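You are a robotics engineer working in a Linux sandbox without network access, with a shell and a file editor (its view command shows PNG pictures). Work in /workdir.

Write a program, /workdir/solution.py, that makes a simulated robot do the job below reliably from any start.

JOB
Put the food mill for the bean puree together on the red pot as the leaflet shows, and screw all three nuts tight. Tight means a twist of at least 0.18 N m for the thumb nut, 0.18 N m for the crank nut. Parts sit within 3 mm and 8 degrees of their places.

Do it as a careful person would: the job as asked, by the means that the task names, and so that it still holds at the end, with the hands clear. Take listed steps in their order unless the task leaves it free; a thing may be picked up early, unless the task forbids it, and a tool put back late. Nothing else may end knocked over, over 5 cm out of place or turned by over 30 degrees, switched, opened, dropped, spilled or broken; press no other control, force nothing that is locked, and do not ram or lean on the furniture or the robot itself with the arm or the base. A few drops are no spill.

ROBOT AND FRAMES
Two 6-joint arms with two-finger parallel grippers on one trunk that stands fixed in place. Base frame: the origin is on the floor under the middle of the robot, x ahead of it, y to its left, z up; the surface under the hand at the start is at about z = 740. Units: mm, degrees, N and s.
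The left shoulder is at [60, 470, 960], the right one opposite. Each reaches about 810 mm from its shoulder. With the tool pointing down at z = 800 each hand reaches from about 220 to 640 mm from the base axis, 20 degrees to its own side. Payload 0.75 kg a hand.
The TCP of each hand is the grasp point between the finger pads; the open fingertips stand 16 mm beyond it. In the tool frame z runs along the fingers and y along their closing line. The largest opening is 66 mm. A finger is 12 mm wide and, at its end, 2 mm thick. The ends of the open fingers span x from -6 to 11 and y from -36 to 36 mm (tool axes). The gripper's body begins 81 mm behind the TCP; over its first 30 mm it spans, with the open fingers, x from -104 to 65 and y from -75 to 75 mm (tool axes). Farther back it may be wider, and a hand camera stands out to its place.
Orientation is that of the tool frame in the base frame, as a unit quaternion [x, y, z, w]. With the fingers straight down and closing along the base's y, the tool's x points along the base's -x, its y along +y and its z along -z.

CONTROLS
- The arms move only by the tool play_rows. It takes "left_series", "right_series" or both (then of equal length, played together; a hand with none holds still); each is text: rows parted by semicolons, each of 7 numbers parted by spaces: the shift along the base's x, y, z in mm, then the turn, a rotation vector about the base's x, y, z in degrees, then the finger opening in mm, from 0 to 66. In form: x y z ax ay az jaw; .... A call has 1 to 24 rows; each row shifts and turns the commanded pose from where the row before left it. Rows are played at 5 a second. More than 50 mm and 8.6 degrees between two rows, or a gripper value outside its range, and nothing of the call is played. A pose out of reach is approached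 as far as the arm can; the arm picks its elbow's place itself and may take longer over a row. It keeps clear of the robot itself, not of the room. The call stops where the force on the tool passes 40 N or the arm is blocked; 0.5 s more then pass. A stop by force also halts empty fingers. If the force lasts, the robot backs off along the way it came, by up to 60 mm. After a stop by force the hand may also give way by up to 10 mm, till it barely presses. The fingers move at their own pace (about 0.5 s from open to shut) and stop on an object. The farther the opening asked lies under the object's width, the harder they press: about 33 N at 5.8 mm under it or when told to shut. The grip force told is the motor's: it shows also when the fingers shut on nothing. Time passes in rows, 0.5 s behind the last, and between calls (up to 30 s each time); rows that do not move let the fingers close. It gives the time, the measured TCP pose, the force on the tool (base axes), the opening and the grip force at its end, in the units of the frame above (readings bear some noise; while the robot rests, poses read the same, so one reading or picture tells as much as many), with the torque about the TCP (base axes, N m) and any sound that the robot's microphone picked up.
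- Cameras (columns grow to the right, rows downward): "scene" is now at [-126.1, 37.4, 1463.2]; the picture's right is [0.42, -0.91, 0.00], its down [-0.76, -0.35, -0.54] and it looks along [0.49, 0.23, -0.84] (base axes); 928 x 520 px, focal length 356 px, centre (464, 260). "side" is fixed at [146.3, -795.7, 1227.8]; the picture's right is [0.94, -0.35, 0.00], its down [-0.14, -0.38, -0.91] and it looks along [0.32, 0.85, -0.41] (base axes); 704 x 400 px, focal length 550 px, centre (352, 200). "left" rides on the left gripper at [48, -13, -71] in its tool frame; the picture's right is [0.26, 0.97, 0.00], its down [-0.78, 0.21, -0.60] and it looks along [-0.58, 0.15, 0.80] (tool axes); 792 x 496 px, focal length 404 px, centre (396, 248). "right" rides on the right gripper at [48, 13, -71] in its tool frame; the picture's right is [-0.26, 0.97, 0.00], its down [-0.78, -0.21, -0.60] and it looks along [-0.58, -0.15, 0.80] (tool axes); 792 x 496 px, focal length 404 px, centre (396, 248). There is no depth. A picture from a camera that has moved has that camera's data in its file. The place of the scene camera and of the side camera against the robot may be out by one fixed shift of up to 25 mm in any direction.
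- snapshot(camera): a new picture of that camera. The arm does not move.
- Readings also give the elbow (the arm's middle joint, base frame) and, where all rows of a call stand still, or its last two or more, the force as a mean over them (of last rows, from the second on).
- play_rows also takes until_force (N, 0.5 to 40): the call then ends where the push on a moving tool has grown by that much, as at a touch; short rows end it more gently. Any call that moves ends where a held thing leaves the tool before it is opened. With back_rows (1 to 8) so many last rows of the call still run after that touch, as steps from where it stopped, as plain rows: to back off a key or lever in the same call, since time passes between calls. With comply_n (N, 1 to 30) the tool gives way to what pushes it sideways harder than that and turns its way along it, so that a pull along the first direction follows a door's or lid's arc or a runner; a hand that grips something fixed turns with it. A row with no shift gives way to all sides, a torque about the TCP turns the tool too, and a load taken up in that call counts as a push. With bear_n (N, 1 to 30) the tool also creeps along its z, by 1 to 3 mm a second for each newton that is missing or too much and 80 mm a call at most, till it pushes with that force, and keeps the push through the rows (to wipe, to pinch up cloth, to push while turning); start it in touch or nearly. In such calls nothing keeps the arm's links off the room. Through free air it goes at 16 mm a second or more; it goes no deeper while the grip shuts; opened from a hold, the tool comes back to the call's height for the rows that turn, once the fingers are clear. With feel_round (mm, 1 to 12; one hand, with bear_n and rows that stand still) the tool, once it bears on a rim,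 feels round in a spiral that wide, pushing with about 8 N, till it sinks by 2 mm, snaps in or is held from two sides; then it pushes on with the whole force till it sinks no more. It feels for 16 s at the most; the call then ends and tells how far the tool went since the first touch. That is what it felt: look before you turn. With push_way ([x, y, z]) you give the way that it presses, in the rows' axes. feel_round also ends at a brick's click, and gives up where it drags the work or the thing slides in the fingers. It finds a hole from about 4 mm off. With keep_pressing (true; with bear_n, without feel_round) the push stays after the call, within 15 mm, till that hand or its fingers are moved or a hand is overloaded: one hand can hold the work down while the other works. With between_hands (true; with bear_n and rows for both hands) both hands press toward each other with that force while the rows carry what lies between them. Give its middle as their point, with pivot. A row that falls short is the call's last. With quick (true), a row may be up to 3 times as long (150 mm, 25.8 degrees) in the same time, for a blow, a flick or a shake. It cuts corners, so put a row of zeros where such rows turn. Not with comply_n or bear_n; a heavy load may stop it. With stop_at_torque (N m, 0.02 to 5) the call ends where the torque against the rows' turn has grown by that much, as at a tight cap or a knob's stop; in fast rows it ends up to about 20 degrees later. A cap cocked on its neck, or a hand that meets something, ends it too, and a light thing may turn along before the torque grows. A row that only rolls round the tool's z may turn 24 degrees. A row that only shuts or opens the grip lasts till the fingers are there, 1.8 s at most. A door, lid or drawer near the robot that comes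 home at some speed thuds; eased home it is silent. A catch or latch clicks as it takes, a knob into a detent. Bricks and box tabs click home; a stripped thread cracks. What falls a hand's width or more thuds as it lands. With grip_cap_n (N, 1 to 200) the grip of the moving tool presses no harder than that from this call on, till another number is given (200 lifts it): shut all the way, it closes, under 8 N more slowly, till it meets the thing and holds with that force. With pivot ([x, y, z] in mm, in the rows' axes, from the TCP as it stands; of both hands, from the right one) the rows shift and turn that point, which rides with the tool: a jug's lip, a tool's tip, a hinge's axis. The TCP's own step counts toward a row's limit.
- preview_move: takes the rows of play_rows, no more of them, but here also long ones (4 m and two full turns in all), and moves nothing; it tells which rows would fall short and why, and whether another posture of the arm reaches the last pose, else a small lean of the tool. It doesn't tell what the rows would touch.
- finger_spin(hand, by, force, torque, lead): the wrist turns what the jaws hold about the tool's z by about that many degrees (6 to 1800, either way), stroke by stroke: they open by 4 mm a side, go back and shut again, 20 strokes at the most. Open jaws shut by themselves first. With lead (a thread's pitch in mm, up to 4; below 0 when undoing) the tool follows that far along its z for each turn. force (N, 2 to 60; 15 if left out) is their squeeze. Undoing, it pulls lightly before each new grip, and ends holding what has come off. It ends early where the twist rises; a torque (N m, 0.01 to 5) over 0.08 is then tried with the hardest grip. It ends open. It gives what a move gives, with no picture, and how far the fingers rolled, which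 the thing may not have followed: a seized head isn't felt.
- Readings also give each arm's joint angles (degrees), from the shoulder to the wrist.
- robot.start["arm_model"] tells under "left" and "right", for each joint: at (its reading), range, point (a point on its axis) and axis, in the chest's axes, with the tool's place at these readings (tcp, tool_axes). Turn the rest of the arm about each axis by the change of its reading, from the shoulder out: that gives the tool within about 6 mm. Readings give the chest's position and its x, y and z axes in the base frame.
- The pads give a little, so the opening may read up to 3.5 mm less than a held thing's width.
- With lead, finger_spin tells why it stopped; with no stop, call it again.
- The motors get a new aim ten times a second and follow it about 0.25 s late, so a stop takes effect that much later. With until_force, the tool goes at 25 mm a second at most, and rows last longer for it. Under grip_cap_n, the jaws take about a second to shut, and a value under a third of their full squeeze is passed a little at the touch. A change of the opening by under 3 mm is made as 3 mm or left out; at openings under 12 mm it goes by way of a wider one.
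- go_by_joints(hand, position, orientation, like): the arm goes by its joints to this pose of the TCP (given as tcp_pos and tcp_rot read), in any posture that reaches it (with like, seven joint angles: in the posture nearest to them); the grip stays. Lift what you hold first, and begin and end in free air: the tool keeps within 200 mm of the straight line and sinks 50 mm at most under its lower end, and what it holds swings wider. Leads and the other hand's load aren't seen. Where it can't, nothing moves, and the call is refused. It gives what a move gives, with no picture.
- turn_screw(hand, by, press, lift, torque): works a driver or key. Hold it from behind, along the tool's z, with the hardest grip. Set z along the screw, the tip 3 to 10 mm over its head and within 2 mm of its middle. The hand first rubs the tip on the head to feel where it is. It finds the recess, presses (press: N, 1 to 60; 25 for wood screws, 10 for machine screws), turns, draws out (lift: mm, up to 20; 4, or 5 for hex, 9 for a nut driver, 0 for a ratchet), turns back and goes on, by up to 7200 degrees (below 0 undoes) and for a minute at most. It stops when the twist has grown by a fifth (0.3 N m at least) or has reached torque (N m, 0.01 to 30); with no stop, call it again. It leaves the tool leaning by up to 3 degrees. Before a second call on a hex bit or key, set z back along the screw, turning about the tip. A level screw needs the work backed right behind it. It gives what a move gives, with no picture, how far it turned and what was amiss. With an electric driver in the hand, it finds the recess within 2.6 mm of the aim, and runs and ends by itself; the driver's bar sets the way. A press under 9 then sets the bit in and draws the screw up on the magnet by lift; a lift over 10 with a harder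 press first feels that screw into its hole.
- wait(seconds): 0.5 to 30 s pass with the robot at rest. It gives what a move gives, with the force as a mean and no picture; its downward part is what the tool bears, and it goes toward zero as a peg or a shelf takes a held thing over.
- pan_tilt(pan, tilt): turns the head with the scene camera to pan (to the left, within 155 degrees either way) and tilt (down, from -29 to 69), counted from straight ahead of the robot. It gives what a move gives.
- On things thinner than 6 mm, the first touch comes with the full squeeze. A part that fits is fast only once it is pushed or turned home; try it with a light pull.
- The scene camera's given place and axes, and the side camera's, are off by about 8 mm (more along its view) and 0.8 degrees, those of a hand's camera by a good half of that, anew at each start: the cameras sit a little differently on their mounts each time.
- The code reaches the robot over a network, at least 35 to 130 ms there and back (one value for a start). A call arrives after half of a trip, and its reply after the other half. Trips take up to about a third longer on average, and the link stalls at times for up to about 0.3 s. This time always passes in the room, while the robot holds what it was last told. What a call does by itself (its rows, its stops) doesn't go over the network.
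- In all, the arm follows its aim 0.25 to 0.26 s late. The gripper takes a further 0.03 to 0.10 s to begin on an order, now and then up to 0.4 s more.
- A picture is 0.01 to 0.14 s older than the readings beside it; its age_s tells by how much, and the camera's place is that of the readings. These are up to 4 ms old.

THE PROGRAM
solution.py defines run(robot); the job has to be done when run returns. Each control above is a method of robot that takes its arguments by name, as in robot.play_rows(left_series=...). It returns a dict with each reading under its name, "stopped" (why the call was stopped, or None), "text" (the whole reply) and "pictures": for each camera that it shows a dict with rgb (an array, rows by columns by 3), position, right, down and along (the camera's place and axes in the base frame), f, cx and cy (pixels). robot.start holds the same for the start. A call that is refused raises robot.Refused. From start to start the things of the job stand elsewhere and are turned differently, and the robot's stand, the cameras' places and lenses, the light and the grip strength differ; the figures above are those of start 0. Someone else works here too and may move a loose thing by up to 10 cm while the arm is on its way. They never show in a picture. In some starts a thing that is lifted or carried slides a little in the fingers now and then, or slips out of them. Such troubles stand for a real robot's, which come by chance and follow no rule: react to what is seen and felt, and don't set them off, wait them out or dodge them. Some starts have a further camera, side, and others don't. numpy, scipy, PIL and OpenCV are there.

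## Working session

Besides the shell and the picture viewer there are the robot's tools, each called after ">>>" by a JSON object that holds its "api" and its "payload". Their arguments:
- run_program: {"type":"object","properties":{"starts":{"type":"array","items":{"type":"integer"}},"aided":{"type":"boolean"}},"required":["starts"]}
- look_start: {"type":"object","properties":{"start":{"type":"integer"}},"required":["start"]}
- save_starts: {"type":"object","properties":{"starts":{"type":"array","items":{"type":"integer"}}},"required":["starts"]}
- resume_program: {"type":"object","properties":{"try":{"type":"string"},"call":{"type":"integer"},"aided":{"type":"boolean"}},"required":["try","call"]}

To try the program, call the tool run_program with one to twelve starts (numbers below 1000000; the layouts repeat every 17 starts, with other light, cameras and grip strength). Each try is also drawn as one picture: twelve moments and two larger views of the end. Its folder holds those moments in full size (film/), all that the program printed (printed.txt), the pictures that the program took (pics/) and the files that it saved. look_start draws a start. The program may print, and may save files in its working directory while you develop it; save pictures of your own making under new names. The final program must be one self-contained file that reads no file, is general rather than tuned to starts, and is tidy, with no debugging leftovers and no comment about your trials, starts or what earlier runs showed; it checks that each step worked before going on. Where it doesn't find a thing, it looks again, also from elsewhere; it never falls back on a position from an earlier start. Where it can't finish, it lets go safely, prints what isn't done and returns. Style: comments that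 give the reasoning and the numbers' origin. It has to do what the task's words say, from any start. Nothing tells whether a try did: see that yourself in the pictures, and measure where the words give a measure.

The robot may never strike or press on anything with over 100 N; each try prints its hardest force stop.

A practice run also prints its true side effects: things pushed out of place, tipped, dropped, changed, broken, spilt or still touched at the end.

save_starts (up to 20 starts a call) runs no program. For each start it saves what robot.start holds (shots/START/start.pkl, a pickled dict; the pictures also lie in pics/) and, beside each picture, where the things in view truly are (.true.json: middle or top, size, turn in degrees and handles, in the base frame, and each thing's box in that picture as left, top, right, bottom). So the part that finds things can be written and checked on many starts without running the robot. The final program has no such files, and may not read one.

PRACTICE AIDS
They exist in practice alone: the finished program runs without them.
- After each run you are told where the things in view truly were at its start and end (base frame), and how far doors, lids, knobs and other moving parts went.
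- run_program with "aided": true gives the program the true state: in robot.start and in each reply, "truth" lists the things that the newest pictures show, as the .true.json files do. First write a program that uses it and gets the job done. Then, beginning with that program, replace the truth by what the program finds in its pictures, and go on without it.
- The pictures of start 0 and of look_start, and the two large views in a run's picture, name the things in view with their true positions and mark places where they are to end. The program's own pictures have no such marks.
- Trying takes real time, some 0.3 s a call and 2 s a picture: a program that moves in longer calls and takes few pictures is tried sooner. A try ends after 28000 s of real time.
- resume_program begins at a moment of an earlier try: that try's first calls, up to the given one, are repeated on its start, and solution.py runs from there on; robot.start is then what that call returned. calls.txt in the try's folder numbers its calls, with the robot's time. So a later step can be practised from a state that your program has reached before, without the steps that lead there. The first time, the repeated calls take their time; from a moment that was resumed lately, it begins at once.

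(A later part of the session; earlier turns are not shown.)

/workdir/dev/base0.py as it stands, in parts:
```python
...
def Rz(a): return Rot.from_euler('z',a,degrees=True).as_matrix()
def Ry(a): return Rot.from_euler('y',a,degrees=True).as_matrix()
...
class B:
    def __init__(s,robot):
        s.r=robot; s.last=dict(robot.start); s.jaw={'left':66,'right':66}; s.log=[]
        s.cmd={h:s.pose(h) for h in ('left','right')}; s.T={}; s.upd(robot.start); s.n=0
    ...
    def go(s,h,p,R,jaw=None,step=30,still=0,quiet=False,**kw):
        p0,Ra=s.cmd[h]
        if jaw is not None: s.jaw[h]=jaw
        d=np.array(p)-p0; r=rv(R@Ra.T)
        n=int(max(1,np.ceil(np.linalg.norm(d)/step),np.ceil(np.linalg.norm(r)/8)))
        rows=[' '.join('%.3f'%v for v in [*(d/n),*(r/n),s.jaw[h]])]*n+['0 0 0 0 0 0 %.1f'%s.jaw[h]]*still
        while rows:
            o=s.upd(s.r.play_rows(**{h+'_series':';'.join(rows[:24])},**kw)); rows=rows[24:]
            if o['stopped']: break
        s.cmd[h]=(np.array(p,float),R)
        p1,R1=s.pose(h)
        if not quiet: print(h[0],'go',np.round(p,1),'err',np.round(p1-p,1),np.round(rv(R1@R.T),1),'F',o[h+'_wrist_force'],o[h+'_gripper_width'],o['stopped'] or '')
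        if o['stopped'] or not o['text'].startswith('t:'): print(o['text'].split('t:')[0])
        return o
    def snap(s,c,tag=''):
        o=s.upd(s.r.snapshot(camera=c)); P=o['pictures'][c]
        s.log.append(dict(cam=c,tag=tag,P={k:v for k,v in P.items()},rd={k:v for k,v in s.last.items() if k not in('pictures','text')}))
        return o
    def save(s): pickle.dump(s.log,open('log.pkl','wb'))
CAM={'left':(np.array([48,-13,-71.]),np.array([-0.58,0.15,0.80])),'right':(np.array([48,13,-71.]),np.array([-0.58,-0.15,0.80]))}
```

View /tmp/m.png

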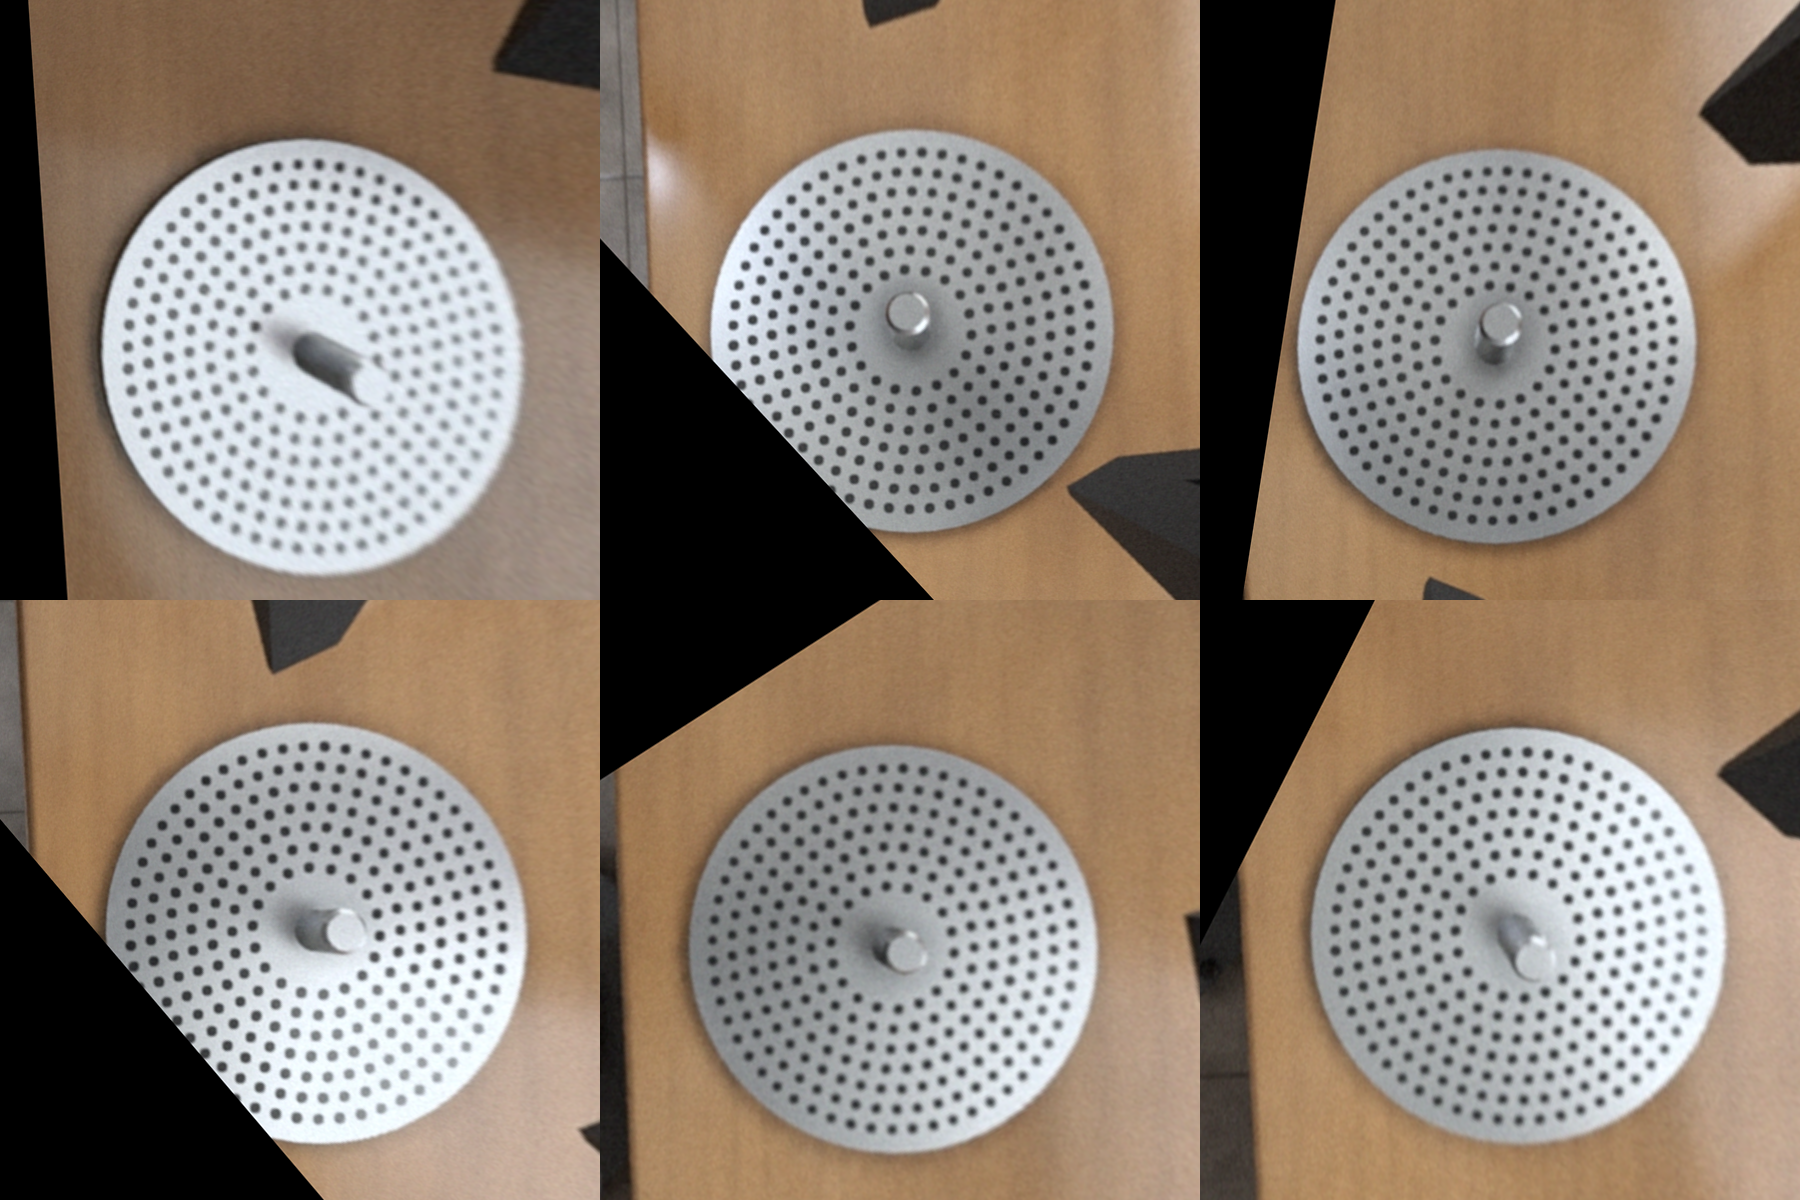

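```bash
cd /workdir; cat > dev/sievecal.py <<'E'
import pickle,numpy as np,cv2,sys
from scipy.optimize import least_squares
from scipy.spatial.transform import Rotation as Rot
from scipy.spatial import cKDTree
np.set_printoptions(suppress=True,linewidth=200,precision=2)
def dots(P,c):
    Rc=np.array([P['right'],P['down'],P['along']]); K=np.array([[P['f'],0,P['cx']-.5],[0,P['f'],P['cy']-.5],[0,0,1]])
    s=0.3; o=np.array([c[0]-105,c[1]-105,743])-P['position']
    H=K@Rc@np.array([[s,0,o[0]],[0,s,o[1]],[0,0,o[2]]])
    im=cv2.warpPerspective(P['rgb'],H,(700,700),flags=cv2.WARP_INVERSE_MAP|cv2.INTER_CUBIC)
    g=np.log(im[...,2].astype(np.float32)+20)
    d=cv2.GaussianBlur(g,(0,0),6)-cv2.GaussianBlur(g,(0,0),3)
    hs=cv2.GaussianBlur(g,(0,0),3.5); xx=cv2.Sobel(hs,-1,2,0);yy=cv2.Sobel(hs,-1,0,2);xy=cv2.Sobel(hs,-1,1,1)
    lm=(xx+yy)/2-np.sqrt(((xx-yy)/2)**2+xy**2)
    m=(lm==cv2.dilate(lm,np.ones((9,9))))&(lm>0.008)
    y,x=np.nonzero(m); k=(x>2)&(y>2)&(x<697)&(y<697); x=x[k];y=y[k]
    dx=(hs[y,x-1]-hs[y,x+1])/(2*(hs[y,x-1]+hs[y,x+1]-2*hs[y,x])); dy=(hs[y-1,x]-hs[y+1,x])/(2*(hs[y-1,x]+hs[y+1,x]-2*hs[y,x]))
    p=np.c_[x+dx,y+dy][(abs(dx)<1.5)&(abs(dy)<1.5)]
    t=cKDTree(p); n=np.array([len(a) for a in t.query_ball_point(p,32)]); p=p[n>=4]
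    u=np.c_[p,np.ones(len(p))]@H.T
    return p*s,u[:,:2]/u[:,2:]+.5
def back(u,P,R,t,z=743):
    d=np.c_[(u-[P['cx'],P['cy']])/P['f'],np.ones(len(u))]@R.T
    return (t+d*((z-t[2])/d[:,2:]))[:,:2]
def ringfit(P,u,c):
    R=np.array([P['right'],P['down'],P['along']]).T; t=np.array(P['position'])
    q=back(u,P,R,t); best=None
    m=(np.percentile(q,2,axis=0)+np.percentile(q,98,axis=0))/2
    def f(x):
        q=back(u,P,Rot.from_rotvec([x[3],x[4],0]).as_matrix()@R,t+[0,0,x[2]]); q=q-q.mean(0)+qm
        r=np.linalg.norm(q-x[:2],axis=1)
        return r-np.clip(np.round(r/5.9),3,9)*5.9
    qm=q.mean(0); rng=np.random.default_rng(0)
    for i in range(60):
        x0=np.r_[m+rng.normal(0,1.5,2),rng.normal(0,8),rng.normal(0,.04,2)]
        r=least_squares(f,x0,loss='cauchy',f_scale=.5,x_scale=[1,1,3,.02,.02],max_nfev=15)
        if best is None or r.cost<best.cost: best=r
        if best.cost/len(u)<0.02: break
    x=best.x; R=Rot.from_rotvec([x[3],x[4],0]).as_matrix()@R; t=t+[0,0,x[2]]
    q=back(u,P,R,t); t[:2]+=-q.mean(0)+qm-x[:2]+c[:2]
    return R,t,best.cost/len(u)
if __name__=='__main__':
    L=pickle.load(open('runs/005_start14/log.pkl','rb')); c=np.array([310,-152,743.])
    for e in L[2:5]:
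        P=e['P']; p,u=dots(P,c); R,t,cost=ringfit(P,u,c); q=back(u,P,R,t)-c[:2]
        r=np.linalg.norm(q,axis=1); a=np.arctan2(q[:,1],q[:,0]); k=np.round(r/5.9); print(len(u),cost)
        for i in range(3,10):
            s=k==i; N=np.arange(10,70); z=np.exp(1j*np.outer(N,a[s])).mean(1); j=np.argmax(abs(z))
            print(i,s.sum(),r[s].mean().round(2),r[s].std().round(2),N[j],abs(z[j]).round(2),(np.degrees(np.angle(z[j]))/N[j]).round(2))
E
python3 dev/sievecal.py
```

```text
257 0.012587671897200921
3 18 18.02 0.04 18 1.0 5.1
4 24 23.88 0.03 24 1.0 0.12
5 31 29.69 0.04 31 1.0 -1.36
6 37 35.51 0.04 37 1.0 -3.56
7 43 41.32 0.03 43 1.0 3.23
8 49 47.14 0.04 49 1.0 1.01
9 55 52.95 0.04 55 1.0 -0.73
244 0.013556540227946067
3 18 18.04 0.05 18 1.0 4.52
4 24 23.89 0.04 24 1.0 -0.46
5 31 29.69 0.04 31 1.0 -1.94
6 37 35.5 0.04 37 1.0 -4.13
7 43 41.31 0.03 43 1.0 2.65
8 46 47.13 0.05 49 1.0 0.43
9 45 52.93 0.04 55 1.0 -1.31
257 0.013001639730782671
3 18 18.03 0.03 18 1.0 4.83
4 24 23.9 0.03 24 1.0 -0.18
5 31 29.7 0.04 31 1.0 -1.64
6 37 35.5 0.05 37 1.0 -3.85
7 43 41.32 0.03 43 1.0 2.94
8 49 47.14 0.04 49 1.0 0.71
9 55 52.95 0.04 55 1.0 -1.02
```

```bash
cd /workdir; cat >> dev/sievecal.py <<'E'
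RS=np.linspace(18,53,7); NS=[18,24,31,37,43,49,55]; PH=[4.83,-.18,-1.64,-3.85,2.94,.71,-1.02]
PAT=np.array([[r*np.cos(np.radians(p)+2*np.pi*i/n),r*np.sin(np.radians(p)+2*np.pi*i/n)] for r,n,p in zip(RS,NS,PH) for i in range(n)])
def pose(P,c,dyaw=0):
    p,u=dots(P,c); R,t,cost=ringfit(P,u,c); q=back(u,P,R,t)-c[:2]
    tr=cKDTree(PAT); best=None
    for a in np.radians(np.arange(-180,180,.5)):
        M=np.array([[np.cos(a),-np.sin(a)],[np.sin(a),np.cos(a)]]); d,j=tr.query(q@M.T); sc=np.minimum(d,1.5).mean()
        if best is None or sc<best[0]: best=(sc,d,j)
    sc,d,j=best; k=d<1
    a=np.radians(dyaw); M=np.array([[np.cos(a),-np.sin(a)],[np.sin(a),np.cos(a)]])
    X=np.c_[PAT[j[k]]@M.T+c[:2],np.full(k.sum(),743.)]
    K=np.array([[P['f'],0,P['cx']],[0,P['f'],P['cy']],[0,0,1]])
    ok,r,tt=cv2.solvePnP(X-c,u[k],K,None,flags=cv2.SOLVEPNP_SQPNP); r,tt=cv2.solvePnPRefineLM(X-c,u[k],K,None,r,tt)
    e=cv2.projectPoints(X-c,r,tt,K,None)[0][:,0]-u[k]
    Rw=cv2.Rodrigues(r)[0].T
    return Rw,c-Rw@tt[:,0],k.sum(),np.sqrt((e**2).mean())
E
sed -i "s/^if __name__=='__main__':/if 0:/" dev/sievecal.py
cat > /tmp/a.py <<'E'
import sys; sys.path.insert(0,'dev')
from sievecal import *
L=pickle.load(open('runs/005_start14/log.pkl','rb')); c=np.array([310,-152,743.]); out=[]
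for e in L:
    P=e['P']
    try: R,t,n,rms=pose(P,c)
    except Exception as x: print('fail',x); continue
    Rn=np.array([P['right'],P['down'],P['along']]).T
    print(n,round(rms,2),t-P['position'],Rot.from_matrix(R@Rn.T).as_rotvec(degrees=True),e['rd']['right_joint angles'],e['tag'])
    out.append(dict(R=R,t=t,n=n,rms=rms,Rn=Rn,tn=P['position'],rd=e['rd']))
pickle.dump(out,open('/tmp/poses14.pkl','wb'))
E
python3 /tmp/a.py
```

```text
255 0.09 [ 3.38 -0.85 -9.07] [-2.76 -0.74 -0.35] [62.9, -13.4, 0.0, 149.0, -23.7, 13.7, 66.4] 
246 0.1 [ 0.49 -8.33 -2.99] [-0.44  1.32  0.22] [46.9, 35.1, 0.0, 81.1, 10.2, 79.5, 71.6] 
257 0.09 [ 7.96 -9.74  0.11] [-1.06  1.85 -0.3 ] [56.9, 49.0, 0.0, 57.2, -1.4, 103.6, 31.4] 
244 0.1 [ 0.7  -3.1  -8.79] [-1.96  0.32  0.27] [54.4, 6.1, 0.0, 127.6, -0.1, 27.0, 78.7] 
257 0.07 [ 8.09 -5.72 -2.83] [-1.88  0.99 -0.  ] [59.7, 17.3, 0.0, 95.5, -5.4, 78.3, -10.7] 
257 0.07 [ 0.07 -4.18 -6.04] [-0.97  0.52  0.65] [40.2, 3.7, 0.0, 119.3, 21.2, 54.7, -15.1] 
257 0.08 [ 5.48 -4.02 -4.23] [-1.72  0.71  0.29] [49.9, 10.1, 0.0, 110.6, 2.4, 60.7, -44.0] 
257 0.08 [-4.25 -2.95 -5.14] [-0.35  0.44  0.54] [38.1, 16.8, 0.0, 103.7, 22.7, 59.1, 92.0] 
fail OpenCV(4.12.0) /io/opencv/modules/calib3d/src/sqpnp.cpp:272: error: (-215:Assertion failed) s_(0) >= 1e-7 in function 'computeOmega'

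257 0.09 [10.72 -3.14 -1.58] [-2.66  0.52 -0.32] [68.0, 16.4, 0.0, 108.1, -19.8, 63.8, -14.7] 
257 0.08 [-2.3  -4.06 -5.99] [0.09 0.27 0.65] [26.3, 11.7, 0.0, 114.0, 33.7, 65.8, -46.1] 
239 0.09 [ 0.6  -2.26 -8.12] [-1.64  0.47  0.17] [54.5, 11.1, 0.0, 109.6, -3.4, 50.0, 132.1] 
257 0.09 [ 3.32 -8.4  -3.6 ] [-0.61  1.15  0.35] [43.9, 30.0, 0.0, 84.3, 12.9, 84.3, -9.0] 
250 0.1 [ 1.97 -8.07 -4.08] [-0.96  1.22  0.28] [51.3, 28.6, 0.0, 89.7, 5.0, 71.2, 62.7] 
257 0.1 [-1.01 -4.98 -5.71] [-0.36  0.49  0.71] [36.6, 17.2, 0.0, 114.4, 30.8, 52.1, -17.7] 
245 0.11 [ 5.82 -5.91 -6.34] [-2.17  0.86 -0.23] [65.9, 24.7, 0.0, 95.7, -16.0, 65.6, 107.5] 
255 0.09 [-0.07 -2.15 -5.56] [-0.14  0.39  0.51] [29.6, 17.6, 0.0, 106.8, 23.6, 67.0, -105.5] 
257 0.09 [-1.64 -3.82 -5.99] [-0.24  0.33  0.75] [33.4, 12.5, 0.0, 120.4, 36.0, 49.9, -28.4] 
257 0.1 [ 2.39 -3.39 -7.77] [-2.23  0.13  0.22] [57.1, -2.4, 0.0, 132.4, -0.1, 30.4, 40.2] 
257 0.09 [  5.73 -10.85  -0.38] [-0.43  1.84 -0.13] [49.4, 51.5, 0.0, 55.6, 7.6, 104.6, 28.6] 
246 0.09 [  3.87  -0.87 -10.28] [-2.61 -0.64 -0.38] [64.5, -2.2, 0.0, 136.4, -30.8, 22.0, 122.6] 
249 0.09 [ 5.74 -3.77 -7.99] [-2.28  0.47 -0.28] [68.2, 19.3, 0.0, 98.5, -19.5, 63.8, 133.0] 
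257 0.08 [-4.09 -2.41 -6.52] [-0.35  0.15  0.74] [35.0, 5.8, 0.0, 122.8, 37.5, 46.4, 20.4] 
257 0.07 [ 7.73 -5.88 -3.02] [-2.15  1.   -0.16] [66.3, 19.2, 0.0, 95.5, -9.5, 72.7, 49.5] 
fail OpenCV(4.12.0) /io/opencv/modules/calib3d/src/sqpnp.cpp:272: error: (-215:Assertion failed) s_(0) >= 1e-7 in function 'computeOmega'

257 0.1 [ 7.49 -6.61 -3.28] [-2.15  0.87  0.03] [61.1, 18.5, 0.0, 105.6, -8.7, 59.6, 18.5] 
257 0.08 [ 8.63 -3.34 -2.75] [-2.69  0.23 -0.26] [68.5, 5.6, 0.0, 118.4, -17.9, 55.4, 6.7] 
257 0.08 [ 2.21 -5.04 -5.25] [-0.48  0.76  0.49] [37.6, 21.4, 0.0, 99.6, 16.9, 72.1, -64.7] 
229 0.1 [ 7.44 -1.99 -8.79] [-2.75 -1.14 -0.67] [69.4, 5.2, 0.0, 136.0, -55.7, 24.0, 134.2] 
257 0.08 [ 3.83 -8.7  -3.04] [-0.84  1.28  0.28] [48.5, 29.9, 0.0, 83.8, 9.3, 82.1, 16.9] 
257 0.08 [11.37 -1.81 -0.45] [-2.96  0.26 -0.65] [77.9, 14.8, 0.0, 108.9, -26.0, 68.8, 9.9] 
257 0.09 [ 0.77 -4.56 -6.38] [-1.25  0.54  0.6 ] [45.4, 7.0, 0.0, 120.7, 18.5, 44.4, 8.7] 
217 0.11 [ 3.06 -6.35 -4.93] [-0.84  1.46 -0.21] [54.2, 45.0, 0.0, 61.8, -3.7, 94.0, 145.9] 
245 0.1 [ -0.32   1.52 -10.31] [-2.28 -0.33 -0.02] [54.5, 0.0, 0.0, 139.2, -11.9, 9.5, 129.5] 
235 0.09 [ 7.41 -4.2  -7.34] [-2.2  0.8 -0.5] [69.0, 31.5, 0.0, 87.6, -24.9, 74.8, 167.1] 
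257 0.08 [-4.99 -5.87 -4.05] [0.55 0.3  0.57] [26.7, 20.4, 0.0, 103.6, 36.7, 72.6, 7.2] 
235 0.09 [ 2.53 -7.47 -5.24] [-1.53  1.04  0.27] [52.7, 16.4, 0.0, 105.2, 0.8, 58.5, 51.7] bl
237 0.09 [ 2.62 -7.15 -5.23] [-1.54  1.06  0.26] [52.9, 15.1, 0.0, 106.2, 0.5, 58.2, 52.5] bl
237 0.09 [ 2.53 -7.32 -4.97] [-1.55  1.06  0.27] [53.1, 16.8, 0.0, 104.9, 0.4, 58.5, 53.1] bl
59 0.83 [ -8.59  51.02 -13.89] [  1.29  -8.57 -55.46] [52.7, 15.5, 0.0, 105.6, 0.4, 58.6, 52.1] bl
59 0.82 [-30.42 -34.37 -13.15] [ 4.04 -7.18  3.86] [52.7, 15.4, 0.0, 104.8, 0.4, 58.8, 52.1] bl
fail OpenCV(4.12.0) /io/opencv/modules/calib3d/src/sqpnp.cpp:272: error: (-215:Assertion failed) s_(0) >= 1e-7 in function 'computeOmega'

233 0.09 [ 2.53 -7.27 -5.36] [-1.54  1.03  0.27] [52.6, 15.2, 0.0, 105.7, 0.6, 58.8, 52.1] bl
233 0.09 [ 2.57 -7.38 -5.18] [-1.55  1.04  0.26] [53.0, 16.5, 0.0, 105.0, 0.2, 58.8, 53.0] bl
233 0.09 [ 2.4  -7.37 -5.2 ] [-1.52  1.06  0.27] [52.5, 16.5, 0.0, 104.9, 0.8, 58.7, 51.7] bl
237 0.09 [ 2.48 -6.91 -5.11] [-1.57  1.01  0.25] [52.9, 15.1, 0.0, 106.1, 0.4, 58.3, 52.7] bl
237 0.09 [ 2.29 -7.25 -5.13] [-1.56  1.03  0.27] [52.9, 15.2, 0.0, 106.1, 0.5, 58.3, 52.1] bl
237 0.09 [ 2.25 -7.09 -5.06] [-1.54  1.03  0.26] [52.9, 15.4, 0.0, 105.7, 0.5, 58.7, 52.8] bl
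```

```bash
cd /workdir; cat > dev/kin0.py <<'E'
import numpy as np,pickle
from scipy.spatial.transform import Rotation as Rot
def rot(a,th):
    return Rot.from_rotvec(np.array(a)*th).as_matrix()
AM=pickle.load(open('/workdir/shots/0/start.pkl','rb'))['arm_model']
IDX=[0,1,3,4,5,6]
def fk(h,q,am=AM):
    m=am[h]; R=np.eye(3); t=np.zeros(3); ax=[];pt=[]
    for k,i in enumerate(IDX):
        a=np.array(m['axis'][i]);a/=np.linalg.norm(a); p=np.array(m['point'][i])+[0,0,960]
        ax.append(R@a); pt.append(R@p+t)
        r=rot(a,np.radians(q[k]-m['at'][i])); t=t+R@(p-r@p); R=R@r
    return R@(np.array(m['tcp'])+[0,0,960])+t,R@np.array(m['tool_axes']).T,np.array(ax),np.array(pt)
E
cat > /tmp/a.py <<'E'
import sys; sys.path.insert(0,'dev')
from kin0 import *
from scipy.optimize import least_squares
np.set_printoptions(suppress=True,linewidth=200,precision=2)
for h in ('left','right'):
    p,R,ax,pt=fk(h,np.zeros(6)); print(h,p,'\n',R,'\n',ax,'\n',pt)
D=[d for d in pickle.load(open('/tmp/poses14.pkl','rb')) if d['rms']<.2]
h='right'
for d in D:
    d['q']=np.array(d['rd']['right_joint angles'])[IDX]; d['fk']=fk(h,d['q'])
    d['p']=np.array(d['rd']['right_tcp_pos']); d['Rt']=Rot.from_quat(d['rd']['right_tcp_rot']).as_matrix()
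print('fk-vs-reading',np.array([d['fk'][0]-d['p'] for d in D]).mean(0),np.array([d['fk'][0]-d['p'] for d in D]).std(0))
m=np.array([d['Rt'].T@(d['tn']-d['p']) for d in D]); print('mount',m.mean(0),m.std(0))
m=np.array([Rot.from_matrix(d['Rt'].T@d['Rn']).as_rotvec(degrees=True) for d in D]); print('mount',m.mean(0),m.std(0))
c=np.array([310,-152,743.])
def feats(d,mode):
    p,R,ax,pt=d['fk']; cols=[]
    tw=lambda a,o:np.r_[np.cross(a,d['tn']-o)*np.pi/180,a]
    for j in range(6): cols.append(tw(ax[j],pt[j]))
    for k in range(3): cols.append(np.r_[d['Rt'][:,k],0,0,0])
    for k in range(3): cols.append(np.r_[0,0,0,d['Rt'][:,k]])
    for k in range(3): cols.append(np.r_[np.eye(3)[k],0,0,0])
    cols.append(tw(np.array([0,0,1.]),c)); cols.append(np.r_[(d['t']-c)/100,0,0,0])
    if mode>=1:
        cm=[(pt[1]+pt[2])/2,(pt[2]+pt[4])/2,pt[5]]; ms=[0.8,0.8,0.9]
        for j,fr in ((1,0),(2,1),(3,2),(4,2)):
            tau=sum(np.dot(np.cross(x-pt[j],[0,0,-9.81*m_]),ax[j]) for x,m_ in zip(cm[fr:],ms[fr:]))/1000
            cols.append(tw(ax[j],pt[j])*tau)
    if mode>=2:
        for j in range(6): cols.append(tw(ax[j],pt[j])*(d['q'][j]-np.mean([e['q'][j] for e in D]))/100)
    if mode>=3:
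        for k in range(2): cols.append(tw(np.eye(3)[k],pt[1]))
    return np.array(cols).T
for mode in range(4):
    A=np.vstack([feats(d,mode) for d in D]); y=np.concatenate([np.r_[d['t']-d['tn'],Rot.from_matrix(d['R']@d['Rn'].T).as_rotvec(degrees=True)] for d in D])
    w=np.tile([5,5,5,30,30,30],len(D)); n=A.shape[1]; pr=np.ones(n)/3; pr[12:15]=2; pr[9:12]=2;pr[16]=2
    x=np.linalg.lstsq(np.vstack([A*w[:,None],np.diag(pr)]),np.r_[y*w,np.zeros(n)],rcond=None)[0]
    r=(y-A@x).reshape(-1,6); print(mode,'rms',r.std(0),'\n off',x[:6],'mount',x[6:12],'gauge',x[12:17],'\n',x[17:])
E
python3 /tmp/a.py
```

```text
left [ 119.58  470.03 1759.84] 
 [[ 1.  0. -0.]
 [-0.  1. -0.]
 [ 0. -0.  1.]] 
 [[ 0.  0. -1.]
 [-0.  1.  0.]
 [-0.  1.  0.]
 [ 0. -0. -1.]
 [-0.  1. -0.]
 [-0.  0. -1.]] 
 [[  60.    470.    912.  ]
 [  60.    470.    960.  ]
 [ 119.52  469.96 1260.03]
 [ 119.54  470.03 1460.04]
 [ 119.59  470.03 1560.09]
 [ 119.63  470.03 1664.82]]
right [ 119.6  -469.94 1759.73] 
 [[ 1. -0. -0.]
 [ 0.  1.  0.]
 [ 0. -0.  1.]] 
 [[ 0.  0.  1.]
 [ 0.  1.  0.]
 [ 0.  1. -0.]
 [ 0. -0.  1.]
 [ 0.  1. -0.]
 [ 0.  0.  1.]] 
 [[  60.   -470.    911.9 ]
 [  60.   -470.    960.  ]
 [ 119.57 -470.04 1260.  ]
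 [ 119.57 -470.   1460.02]
 [ 119.62 -469.94 1559.99]
 [ 119.66 -469.96 1664.71]]
fk-vs-reading [-0.04 -0.03 -0.02] [0.24 0.23 0.31]
mount [ 48.68  13.09 -70.74] [0.55 0.62 0.34]
mount [-25.7  -33.29 100.7 ] [0.07 0.07 0.06]
0 rms [0.27 0.3  0.23 0.05 0.06 0.02] 
 off [-0.64 -0.1   0.36 -0.42  1.38 -2.79] mount [ 1.   -3.41  5.81  0.07  0.3   0.16] gauge [ 2.41  3.08  0.77 -1.96  0.2 ] 
 []
1 rms [0.25 0.3  0.23 0.05 0.05 0.02] 
 off [-0.64  0.02  0.33 -0.42  1.39 -2.71] mount [ 1.01 -3.47  5.95  0.07  0.3   0.08] gauge [ 2.27  2.89  1.02 -1.96  0.22] 
 [-0.01 -0.01 -0.02  0.11]
2 rms [0.26 0.28 0.22 0.05 0.06 0.02] 
 off [-0.64  0.2  -0.08 -0.41  1.42 -2.76] mount [ 1.15 -3.39  6.09  0.07  0.29  0.13] gauge [ 1.98  2.53  1.7  -1.96 -0.05] 
 [-0.03  0.08  0.11  0.04  0.06  0.44  0.39  0.09  0.11 -0.01]
3 rms [0.19 0.17 0.19 0.04 0.05 0.03] 
 off [-0.67  0.08  0.15 -0.25  1.39 -2.79] mount [ 0.98 -3.44  6.07  0.05  0.31  0.17] gauge [ 1.91  2.44  1.3  -1.84  0.26] 
 [-0.02  0.   -0.04  0.   -0.13  0.16  0.2   0.12  0.07 -0.   -0.21 -0.06]
```

```bash
cd /workdir; cat >> /tmp/a.py <<'E'
print()
for d in D[::2]:
    print(d['Rt'].T@(d['tn']-d['p']), d['Rt'].T@(d['tn']-d['fk'][0]), d['q'], d['rd']['right_wrist_force'])
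E
python3 /tmp/a.py | tail -22
cat > /tmp/b.py <<'E'
import sys,re; sys.path.insert(0,'dev')
from kin0 import *
np.set_printoptions(suppress=True,linewidth=200,precision=2)
R0=np.diag([-1.,1,-1])
def ik(h,p,R,q):
    q=np.array(q,float)
    for i in range(20):
        a,Ra,ax,pt=fk(h,q); J=np.vstack([np.cross(ax,a-pt).T*np.pi/180,ax.T])
        q+=np.linalg.solve(J,np.r_[p-a,Rot.from_matrix(R@Ra.T).as_rotvec(degrees=True)])
    return q
for l in open('runs/005_start14/printed.txt').read().split('\n')[1:40]:
    v=[np.array(x.replace(',',' ').split(),float) for x in re.findall(r'\[(.*?)\]',l)]
    qc=ik('right',v[0],R0,[40,10,100,0,70,40]); q=ik('right',v[0]+v[1],Rot.from_rotvec(v[2],degrees=True).as_matrix()@R0,qc)
    a,Ra,ax,pt=fk('right',q); tau=np.cross(ax,a-pt)@v[3]/1000
    print(qc,q-qc,tau[:3])
E
python3 /tmp/b.py
```

```text
[ 48.84  13.31 -70.91] [ 49.03  13.29 -70.89] [ 62.9 -13.4 149.  -23.7  13.7  66.4] [3.3, 4.1, -1.2]
[ 48.39  13.64 -70.75] [ 48.41  13.47 -70.87] [ 56.9  49.   57.2  -1.4 103.6  31.4] [-5.7, -8.1, 1.0]
[ 47.92  14.06 -71.05] [ 47.87  13.82 -70.63] [ 59.7  17.3  95.5  -5.4  78.3 -10.7] [-4.4, -6.1, -0.9]
[ 47.7   13.69 -70.76] [ 47.65  13.85 -70.89] [ 49.9  10.1 110.6   2.4  60.7 -44. ] [-2.2, -3.4, 0.2]
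[ 47.51  13.82 -71.12] [ 47.27  13.72 -71.7 ] [ 68.   16.4 108.1 -19.8  63.8 -14.7] [-2.2, -5.9, 0.1]
[ 48.77  12.23 -70.81] [ 48.53  12.3  -70.79] [ 54.5  11.1 109.6  -3.4  50.  132.1] [-3.0, -6.1, 0.8]
[ 49.15  12.53 -70.7 ] [ 49.14  12.74 -70.37] [51.3 28.6 89.7  5.  71.2 62.7] [2.0, 2.8, -1.1]
[ 49.28  12.31 -71.35] [ 48.94  12.29 -71.08] [ 65.9  24.7  95.7 -16.   65.6 107.5] [-1.7, -5.0, -0.2]
[ 48.32  13.47 -70.19] [ 48.37  13.54 -70.55] [ 33.4  12.5 120.4  36.   49.9 -28.4] [5.6, 2.1, -2.7]
[ 48.75  13.59 -70.22] [ 48.81  13.63 -70.95] [ 49.4  51.5  55.6   7.6 104.6  28.6] [-6.3, -8.3, 0.9]
[ 48.87  11.86 -70.94] [ 49.13  11.86 -70.96] [ 68.2  19.3  98.5 -19.5  63.8 133. ] [-2.7, -6.8, 1.4]
[ 48.97  13.47 -70.82] [ 48.67  13.6  -70.82] [66.3 19.2 95.5 -9.5 72.7 49.5] [-1.9, -6.1, -0.5]
[ 47.92  13.67 -71.03] [ 47.91  13.4  -71.24] [ 68.5   5.6 118.4 -17.9  55.4   6.7] [2.0, 5.8, -0.9]
[ 49.45  13.07 -71.38] [ 49.4   12.55 -71.16] [ 69.4   5.2 136.  -55.7  24.  134.2] [-0.9, -3.1, 1.8]
[ 47.87  13.47 -71.4 ] [ 47.86  13.18 -71.04] [ 77.9  14.8 108.9 -26.   68.8   9.9] [1.4, 7.1, -1.8]
[ 48.58  11.99 -70.71] [ 48.59  11.63 -71.02] [ 54.2  45.   61.8  -3.7  94.  145.9] [-6.0, -7.2, 0.0]
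[ 48.6   11.51 -71.12] [ 48.32  11.7  -71.03] [ 69.   31.5  87.6 -24.9  74.8 167.1] [-2.5, -5.4, -0.2]
[ 49.04  13.32 -70.93] [ 48.96  13.19 -70.72] [ 52.7  16.4 105.2   0.8  58.5  51.7] [4.8, 5.4, -1.4]
[ 49.08  13.15 -70.58] [ 49.28  13.47 -70.41] [ 53.1  16.8 104.9   0.4  58.5  53.1] [3.9, 7.0, -2.2]
[ 49.14  13.2  -70.8 ] [ 48.74  13.58 -71.2 ] [ 53.   16.5 105.    0.2  58.8  53. ] [3.5, 6.4, -1.9]
[ 49.2   13.21 -70.77] [ 49.54  13.07 -70.52] [ 52.9  15.1 106.1   0.4  58.3  52.7] [-4.2, -4.7, 0.3]
[ 48.77  12.93 -70.73] [ 48.87  13.08 -70.95] [ 52.9  15.4 105.7   0.5  58.7  52.8] [-3.6, -4.6, 0.0]
[ 39.16   5.89 114.66   0.04  59.47  39.1 ] [-0.3  -0.6   0.03  0.54  0.83 -0.47] [ 0.16  0.11 -1.98]
[ 39.16   5.89 114.66   0.04  59.47  39.1 ] [-0.27 -0.67  0.3   0.54  0.63 -0.54] [ 0.44 -0.01 -2.11]
[ 39.16   5.89 114.66   0.04  59.47  39.1 ] [-0.29 -0.7   0.34  0.54  0.62 -0.46] [ 0.03 -0.1  -2.08]
[ 39.     6.09 114.4    0.04  59.54  38.94] [-0.14 -0.9   0.62  0.54  0.55 -0.41] [ 0.33  0.28 -0.7 ]
[ 38.85   6.28 114.14   0.04  59.61  38.79] [-0.12 -1.15  0.89  0.61  0.61 -0.42] [0.47 0.7  1.14]
[ 38.7    6.47 113.88   0.04  59.68  38.63] [-0.16 -1.34  1.08  0.61  0.61 -0.46] [0.11 0.93 1.45]
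[ 38.54   6.67 113.61   0.04  59.75  38.48] [-0.26 -1.51  1.08  0.63  0.63 -0.57] [0.24 0.81 1.86]
[ 38.39   6.86 113.35   0.04  59.82  38.33] [-0.14 -1.66  1.07  0.59  0.44 -0.43] [0.06 0.79 2.28]
[ 38.24   7.06 113.08   0.04  59.89  38.18] [ 0.02 -1.74  1.09  0.59  0.49 -0.27] [0.44 0.46 1.96]
[ 38.39   6.86 113.35   0.04  59.82  38.33] [-0.14 -1.51  0.77  0.59  0.59 -0.43] [-0.01  0.6   2.06]
[ 38.54   6.67 113.61   0.04  59.75  38.48] [-0.29 -1.33  0.49  0.59  0.68 -0.58] [ 0.1  -0.18 -0.36]
[ 38.7    6.47 113.88   0.04  59.68  38.63] [-0.43 -1.12  0.22  0.59  0.76 -0.72] [ 0.04 -0.44 -1.41]
[ 38.85   6.28 114.14   0.04  59.61  38.79] [-0.58 -0.96  0.06  0.59  0.75 -0.87] [-0.27 -0.52 -2.17]
[ 39.     6.09 114.4    0.04  59.54  38.94] [-0.59 -0.64 -0.11  0.63  0.96 -1.1 ] [-0.56 -0.23 -2.02]
[ 39.16   5.89 114.66   0.04  59.47  39.1 ] [-0.54 -0.62  0.15  0.63  0.68 -0.95] [-0.57  0.   -1.85]
[ 39.35   6.05 114.45   0.04  59.53  39.29] [-0.55 -0.87  0.48  0.63  0.59 -0.96] [-0.37  0.55 -1.06]
[ 39.54   6.21 114.24   0.04  59.58  39.48] [-0.51 -1.    0.71  0.7   0.57 -1.06] [-0.54  0.22 -0.52]
[ 39.73   6.37 114.02   0.04  59.64  39.66] [-0.56 -1.14  0.88  0.61  0.61 -0.97] [-0.32  0.7   0.56]
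[ 39.92   6.53 113.81   0.04  59.7   39.85] [-0.59 -1.32  0.98  0.61  0.68 -1.09] [-0.28  0.69  1.28]
[ 40.1    6.69 113.59   0.04  59.75  40.04] [-0.63 -1.46  1.06  0.63  0.59 -1.14] [-0.34  0.46  1.76]
[ 40.29   6.85 113.37   0.04  59.81  40.22] [-0.54 -1.69  1.01  0.59  0.52 -1.03] [-0.27  0.59  2.21]
[ 40.1    6.69 113.59   0.04  59.75  40.04] [-0.34 -1.52  0.77  0.59  0.58 -0.84] [-0.45  0.12  0.94]
[ 39.92   6.53 113.81   0.04  59.7   39.85] [-0.17 -1.36  0.53  0.59  0.67 -0.66] [-0.18 -0.33 -0.15]
[ 39.73   6.37 114.02   0.04  59.64  39.66] [-0.04 -1.17  0.27  0.61  0.59 -0.44] [ 0.05 -0.42 -1.31]
[ 39.54   6.21 114.24   0.04  59.58  39.48] [-0.1  -1.    0.2   0.68  0.58 -0.44] [ 0.14 -0.56 -1.8 ]
[ 39.35   6.05 114.45   0.04  59.53  39.29] [-0.16 -0.9   0.14  0.68  0.53 -0.5 ] [-0.14 -0.26 -1.65]
[ 39.16   5.89 114.66   0.04  59.47  39.1 ] [-0.1  -0.67  0.21  0.63  0.66 -0.41] [ 0.34 -0.29 -1.98]
[ 39.16   5.75 114.53   0.04  59.75  39.1 ] [-0.1  -0.57  0.37  0.69  0.62 -0.45] [ 0.22  0.54 -0.95]
[ 39.16   5.6  114.39   0.04  60.03  39.1 ] [-0.09 -0.48  0.51  0.67  0.53 -0.43] [ 0.31  0.46 -0.72]
[ 39.16   5.46 114.25   0.04  60.32  39.1 ] [-0.18 -0.46  0.68  0.65  0.48 -0.5 ] [ 0.37  0.93 -0.01]
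[ 39.16   5.32 114.11   0.04  60.6   39.1 ] [-0.2  -0.39  0.73  0.7   0.58 -0.54] [0.35 1.21 0.81]
[ 39.16   5.18 113.97   0.04  60.88  39.1 ] [-0.16 -0.38  0.84  0.63  0.38 -0.47] [0.08 1.25 0.64]
[ 39.16   5.04 113.83   0.04  61.16  39.1 ] [-0.14 -0.52  0.96  0.63  0.4  -0.44] [-0.13  1.51  1.2 ]
[ 39.16   5.18 113.97   0.04  60.88  39.1 ] [-0.14 -0.6   0.69  0.63  0.75 -0.45] [0.22 0.92 0.65]
[ 39.16   5.32 114.11   0.04  60.6   39.1 ] [-0.19 -0.72  0.52  0.68  0.62 -0.52] [-0.07  0.23 -0.49]
[ 39.16   5.46 114.25   0.04  60.32  39.1 ] [-0.2  -0.89  0.37  0.63  0.72 -0.5 ] [ 0.44  0.2  -0.92]
[ 39.16   5.6  114.39   0.04  60.03  39.1 ] [-0.22 -1.    0.26  0.66  0.67 -0.54] [ 0.11 -0.13 -0.46]
[ 39.16   5.75 114.53   0.04  59.75  39.1 ] [-0.18 -1.2   0.17  0.63  0.59 -0.49] [ 0.23 -0.64 -1.4 ]
[ 39.16   5.89 114.66   0.04  59.47  39.1 ] [-0.19 -1.3   0.05  0.63  0.82 -0.5 ] [ 0.22 -0.63 -1.11]
```

```bash
cd /workdir; python3 - <<'E'
s=open('dev/base0.py').read()
s=s.replace("        p1,R1=s.pose(h)\n","        p1,R1=s.pose(h); s.moves.append(dict(h=h,p=np.array(p,float),R=R,o={k:v for k,v in o.items() if k not in('pictures','truth')}))\n")
s=s.replace("s.log=[]","s.log=[]; s.moves=[]").replace("pickle.dump(s.log,open('log.pkl','wb'))","pickle.dump(s.log,open('log.pkl','wb')); pickle.dump((s.moves,{k:v for k,v in s.r.start.items() if k!='pictures'}),open('moves.pkl','wb'))")
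s+='''
def fkn(h,q):
    sg=-1 if h=='left' else 1
    A=Rz(sg*q[0]); B_=A@Ry(q[1]); C=B_@Ry(q[2]); D=C@Rz(sg*q[3])@Ry(q[4])@Rz(sg*q[5])
    return np.array([60,-470*sg,960])+B_@[59.55,0,300]+C@[0,0,300]+D@[0,0,199.75],D
def ikn(h,p,R,ref=0):
    sg=-1 if h=='left' else 1
    w=p-199.75*R[:,2]-[60,-470*sg,960]; a=np.degrees(np.arctan2(w[1],w[0])); r=np.hypot(w[0],w[1]); L=np.hypot(59.55,300); d=np.linalg.norm(w)
    e=np.degrees(np.arccos((d*d-L*L-9e4)/(600*L))); off=np.degrees(np.arctan2(59.55,300))
    s=np.degrees(np.arctan2(r,w[2])-np.arctan2(300*np.sin(np.radians(e)),L+300*np.cos(np.radians(e))))-off
    M=(Rz(a)@Ry(s+e+off)).T@R; z=Rot.from_matrix(M).as_euler('ZYZ',degrees=True)
    return np.array([sg*a,s,e+off,sg*z[0],z[1],sg*z[2]])
'''
open('dev/base0.py','w').write(s)
E
cat dev/base0.py > solution.py; cat >> solution.py <<'E'
import time
def run(robot):
    b=B(robot); t0=time.time()
    b.go('right',[330,-400,1030],R0)
    for h,sg in (('left',1),('right',-1)):
        for p,R in (([330,sg*300,950],R0),([520,sg*200,930],Rz(-sg*40)@R0),([600,sg*200,950],Rz(-sg*20)@Ry(-30)@R0)):
            b.go(h,p,R,still=4); q=ikn(h,np.array(p,float),R)
            for k in (1,2,3,2.5,2,1.5,1,.5,0,-1,-2,-1.5,-1,-.5,0,.5,1):
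                b.go(h,*fkn(h,q+k*np.array([.5,1,-1,1,1,1])),still=4,quiet=True)
        b.go(h,[330,sg*400,1030],R0)
    print('time',time.time()-t0,b.last['t'])
    h='left'; c=np.array(b.tr('enamel pot')['centre'],float)
    u=np.array([-.8,.6,0]); R=Rz(-127+180)@R0
    g=c+u*93; 
    b.go(h,[g[0],g[1],900],R,jaw=40,still=2); b.snap(h)
    b.go(h,[g[0],g[1],812],R,step=15,still=2); b.snap(h)
    b.go(h,[g[0],g[1],812],R,jaw=0,still=3); b.snap(h)
    for i in range(1,6):
        b.go(h,[g[0]-20*i,g[1]+6*i,812],R,step=5,still=2); print(b.tr('enamel pot'))
    for z in (820,830,845,860,812):
        b.go(h,[g[0]-100,g[1]+30,z],R,step=5,still=3); print(b.tr('enamel pot'))
        if z==860: b.snap('side')
    b.go(h,[g[0]-100,g[1]+30,812],R,jaw=30,still=3)
    b.go(h,[g[0]-100,g[1]+30,920],R); b.snap('scene')
    b.save()
E
```

```text
(no output)
```

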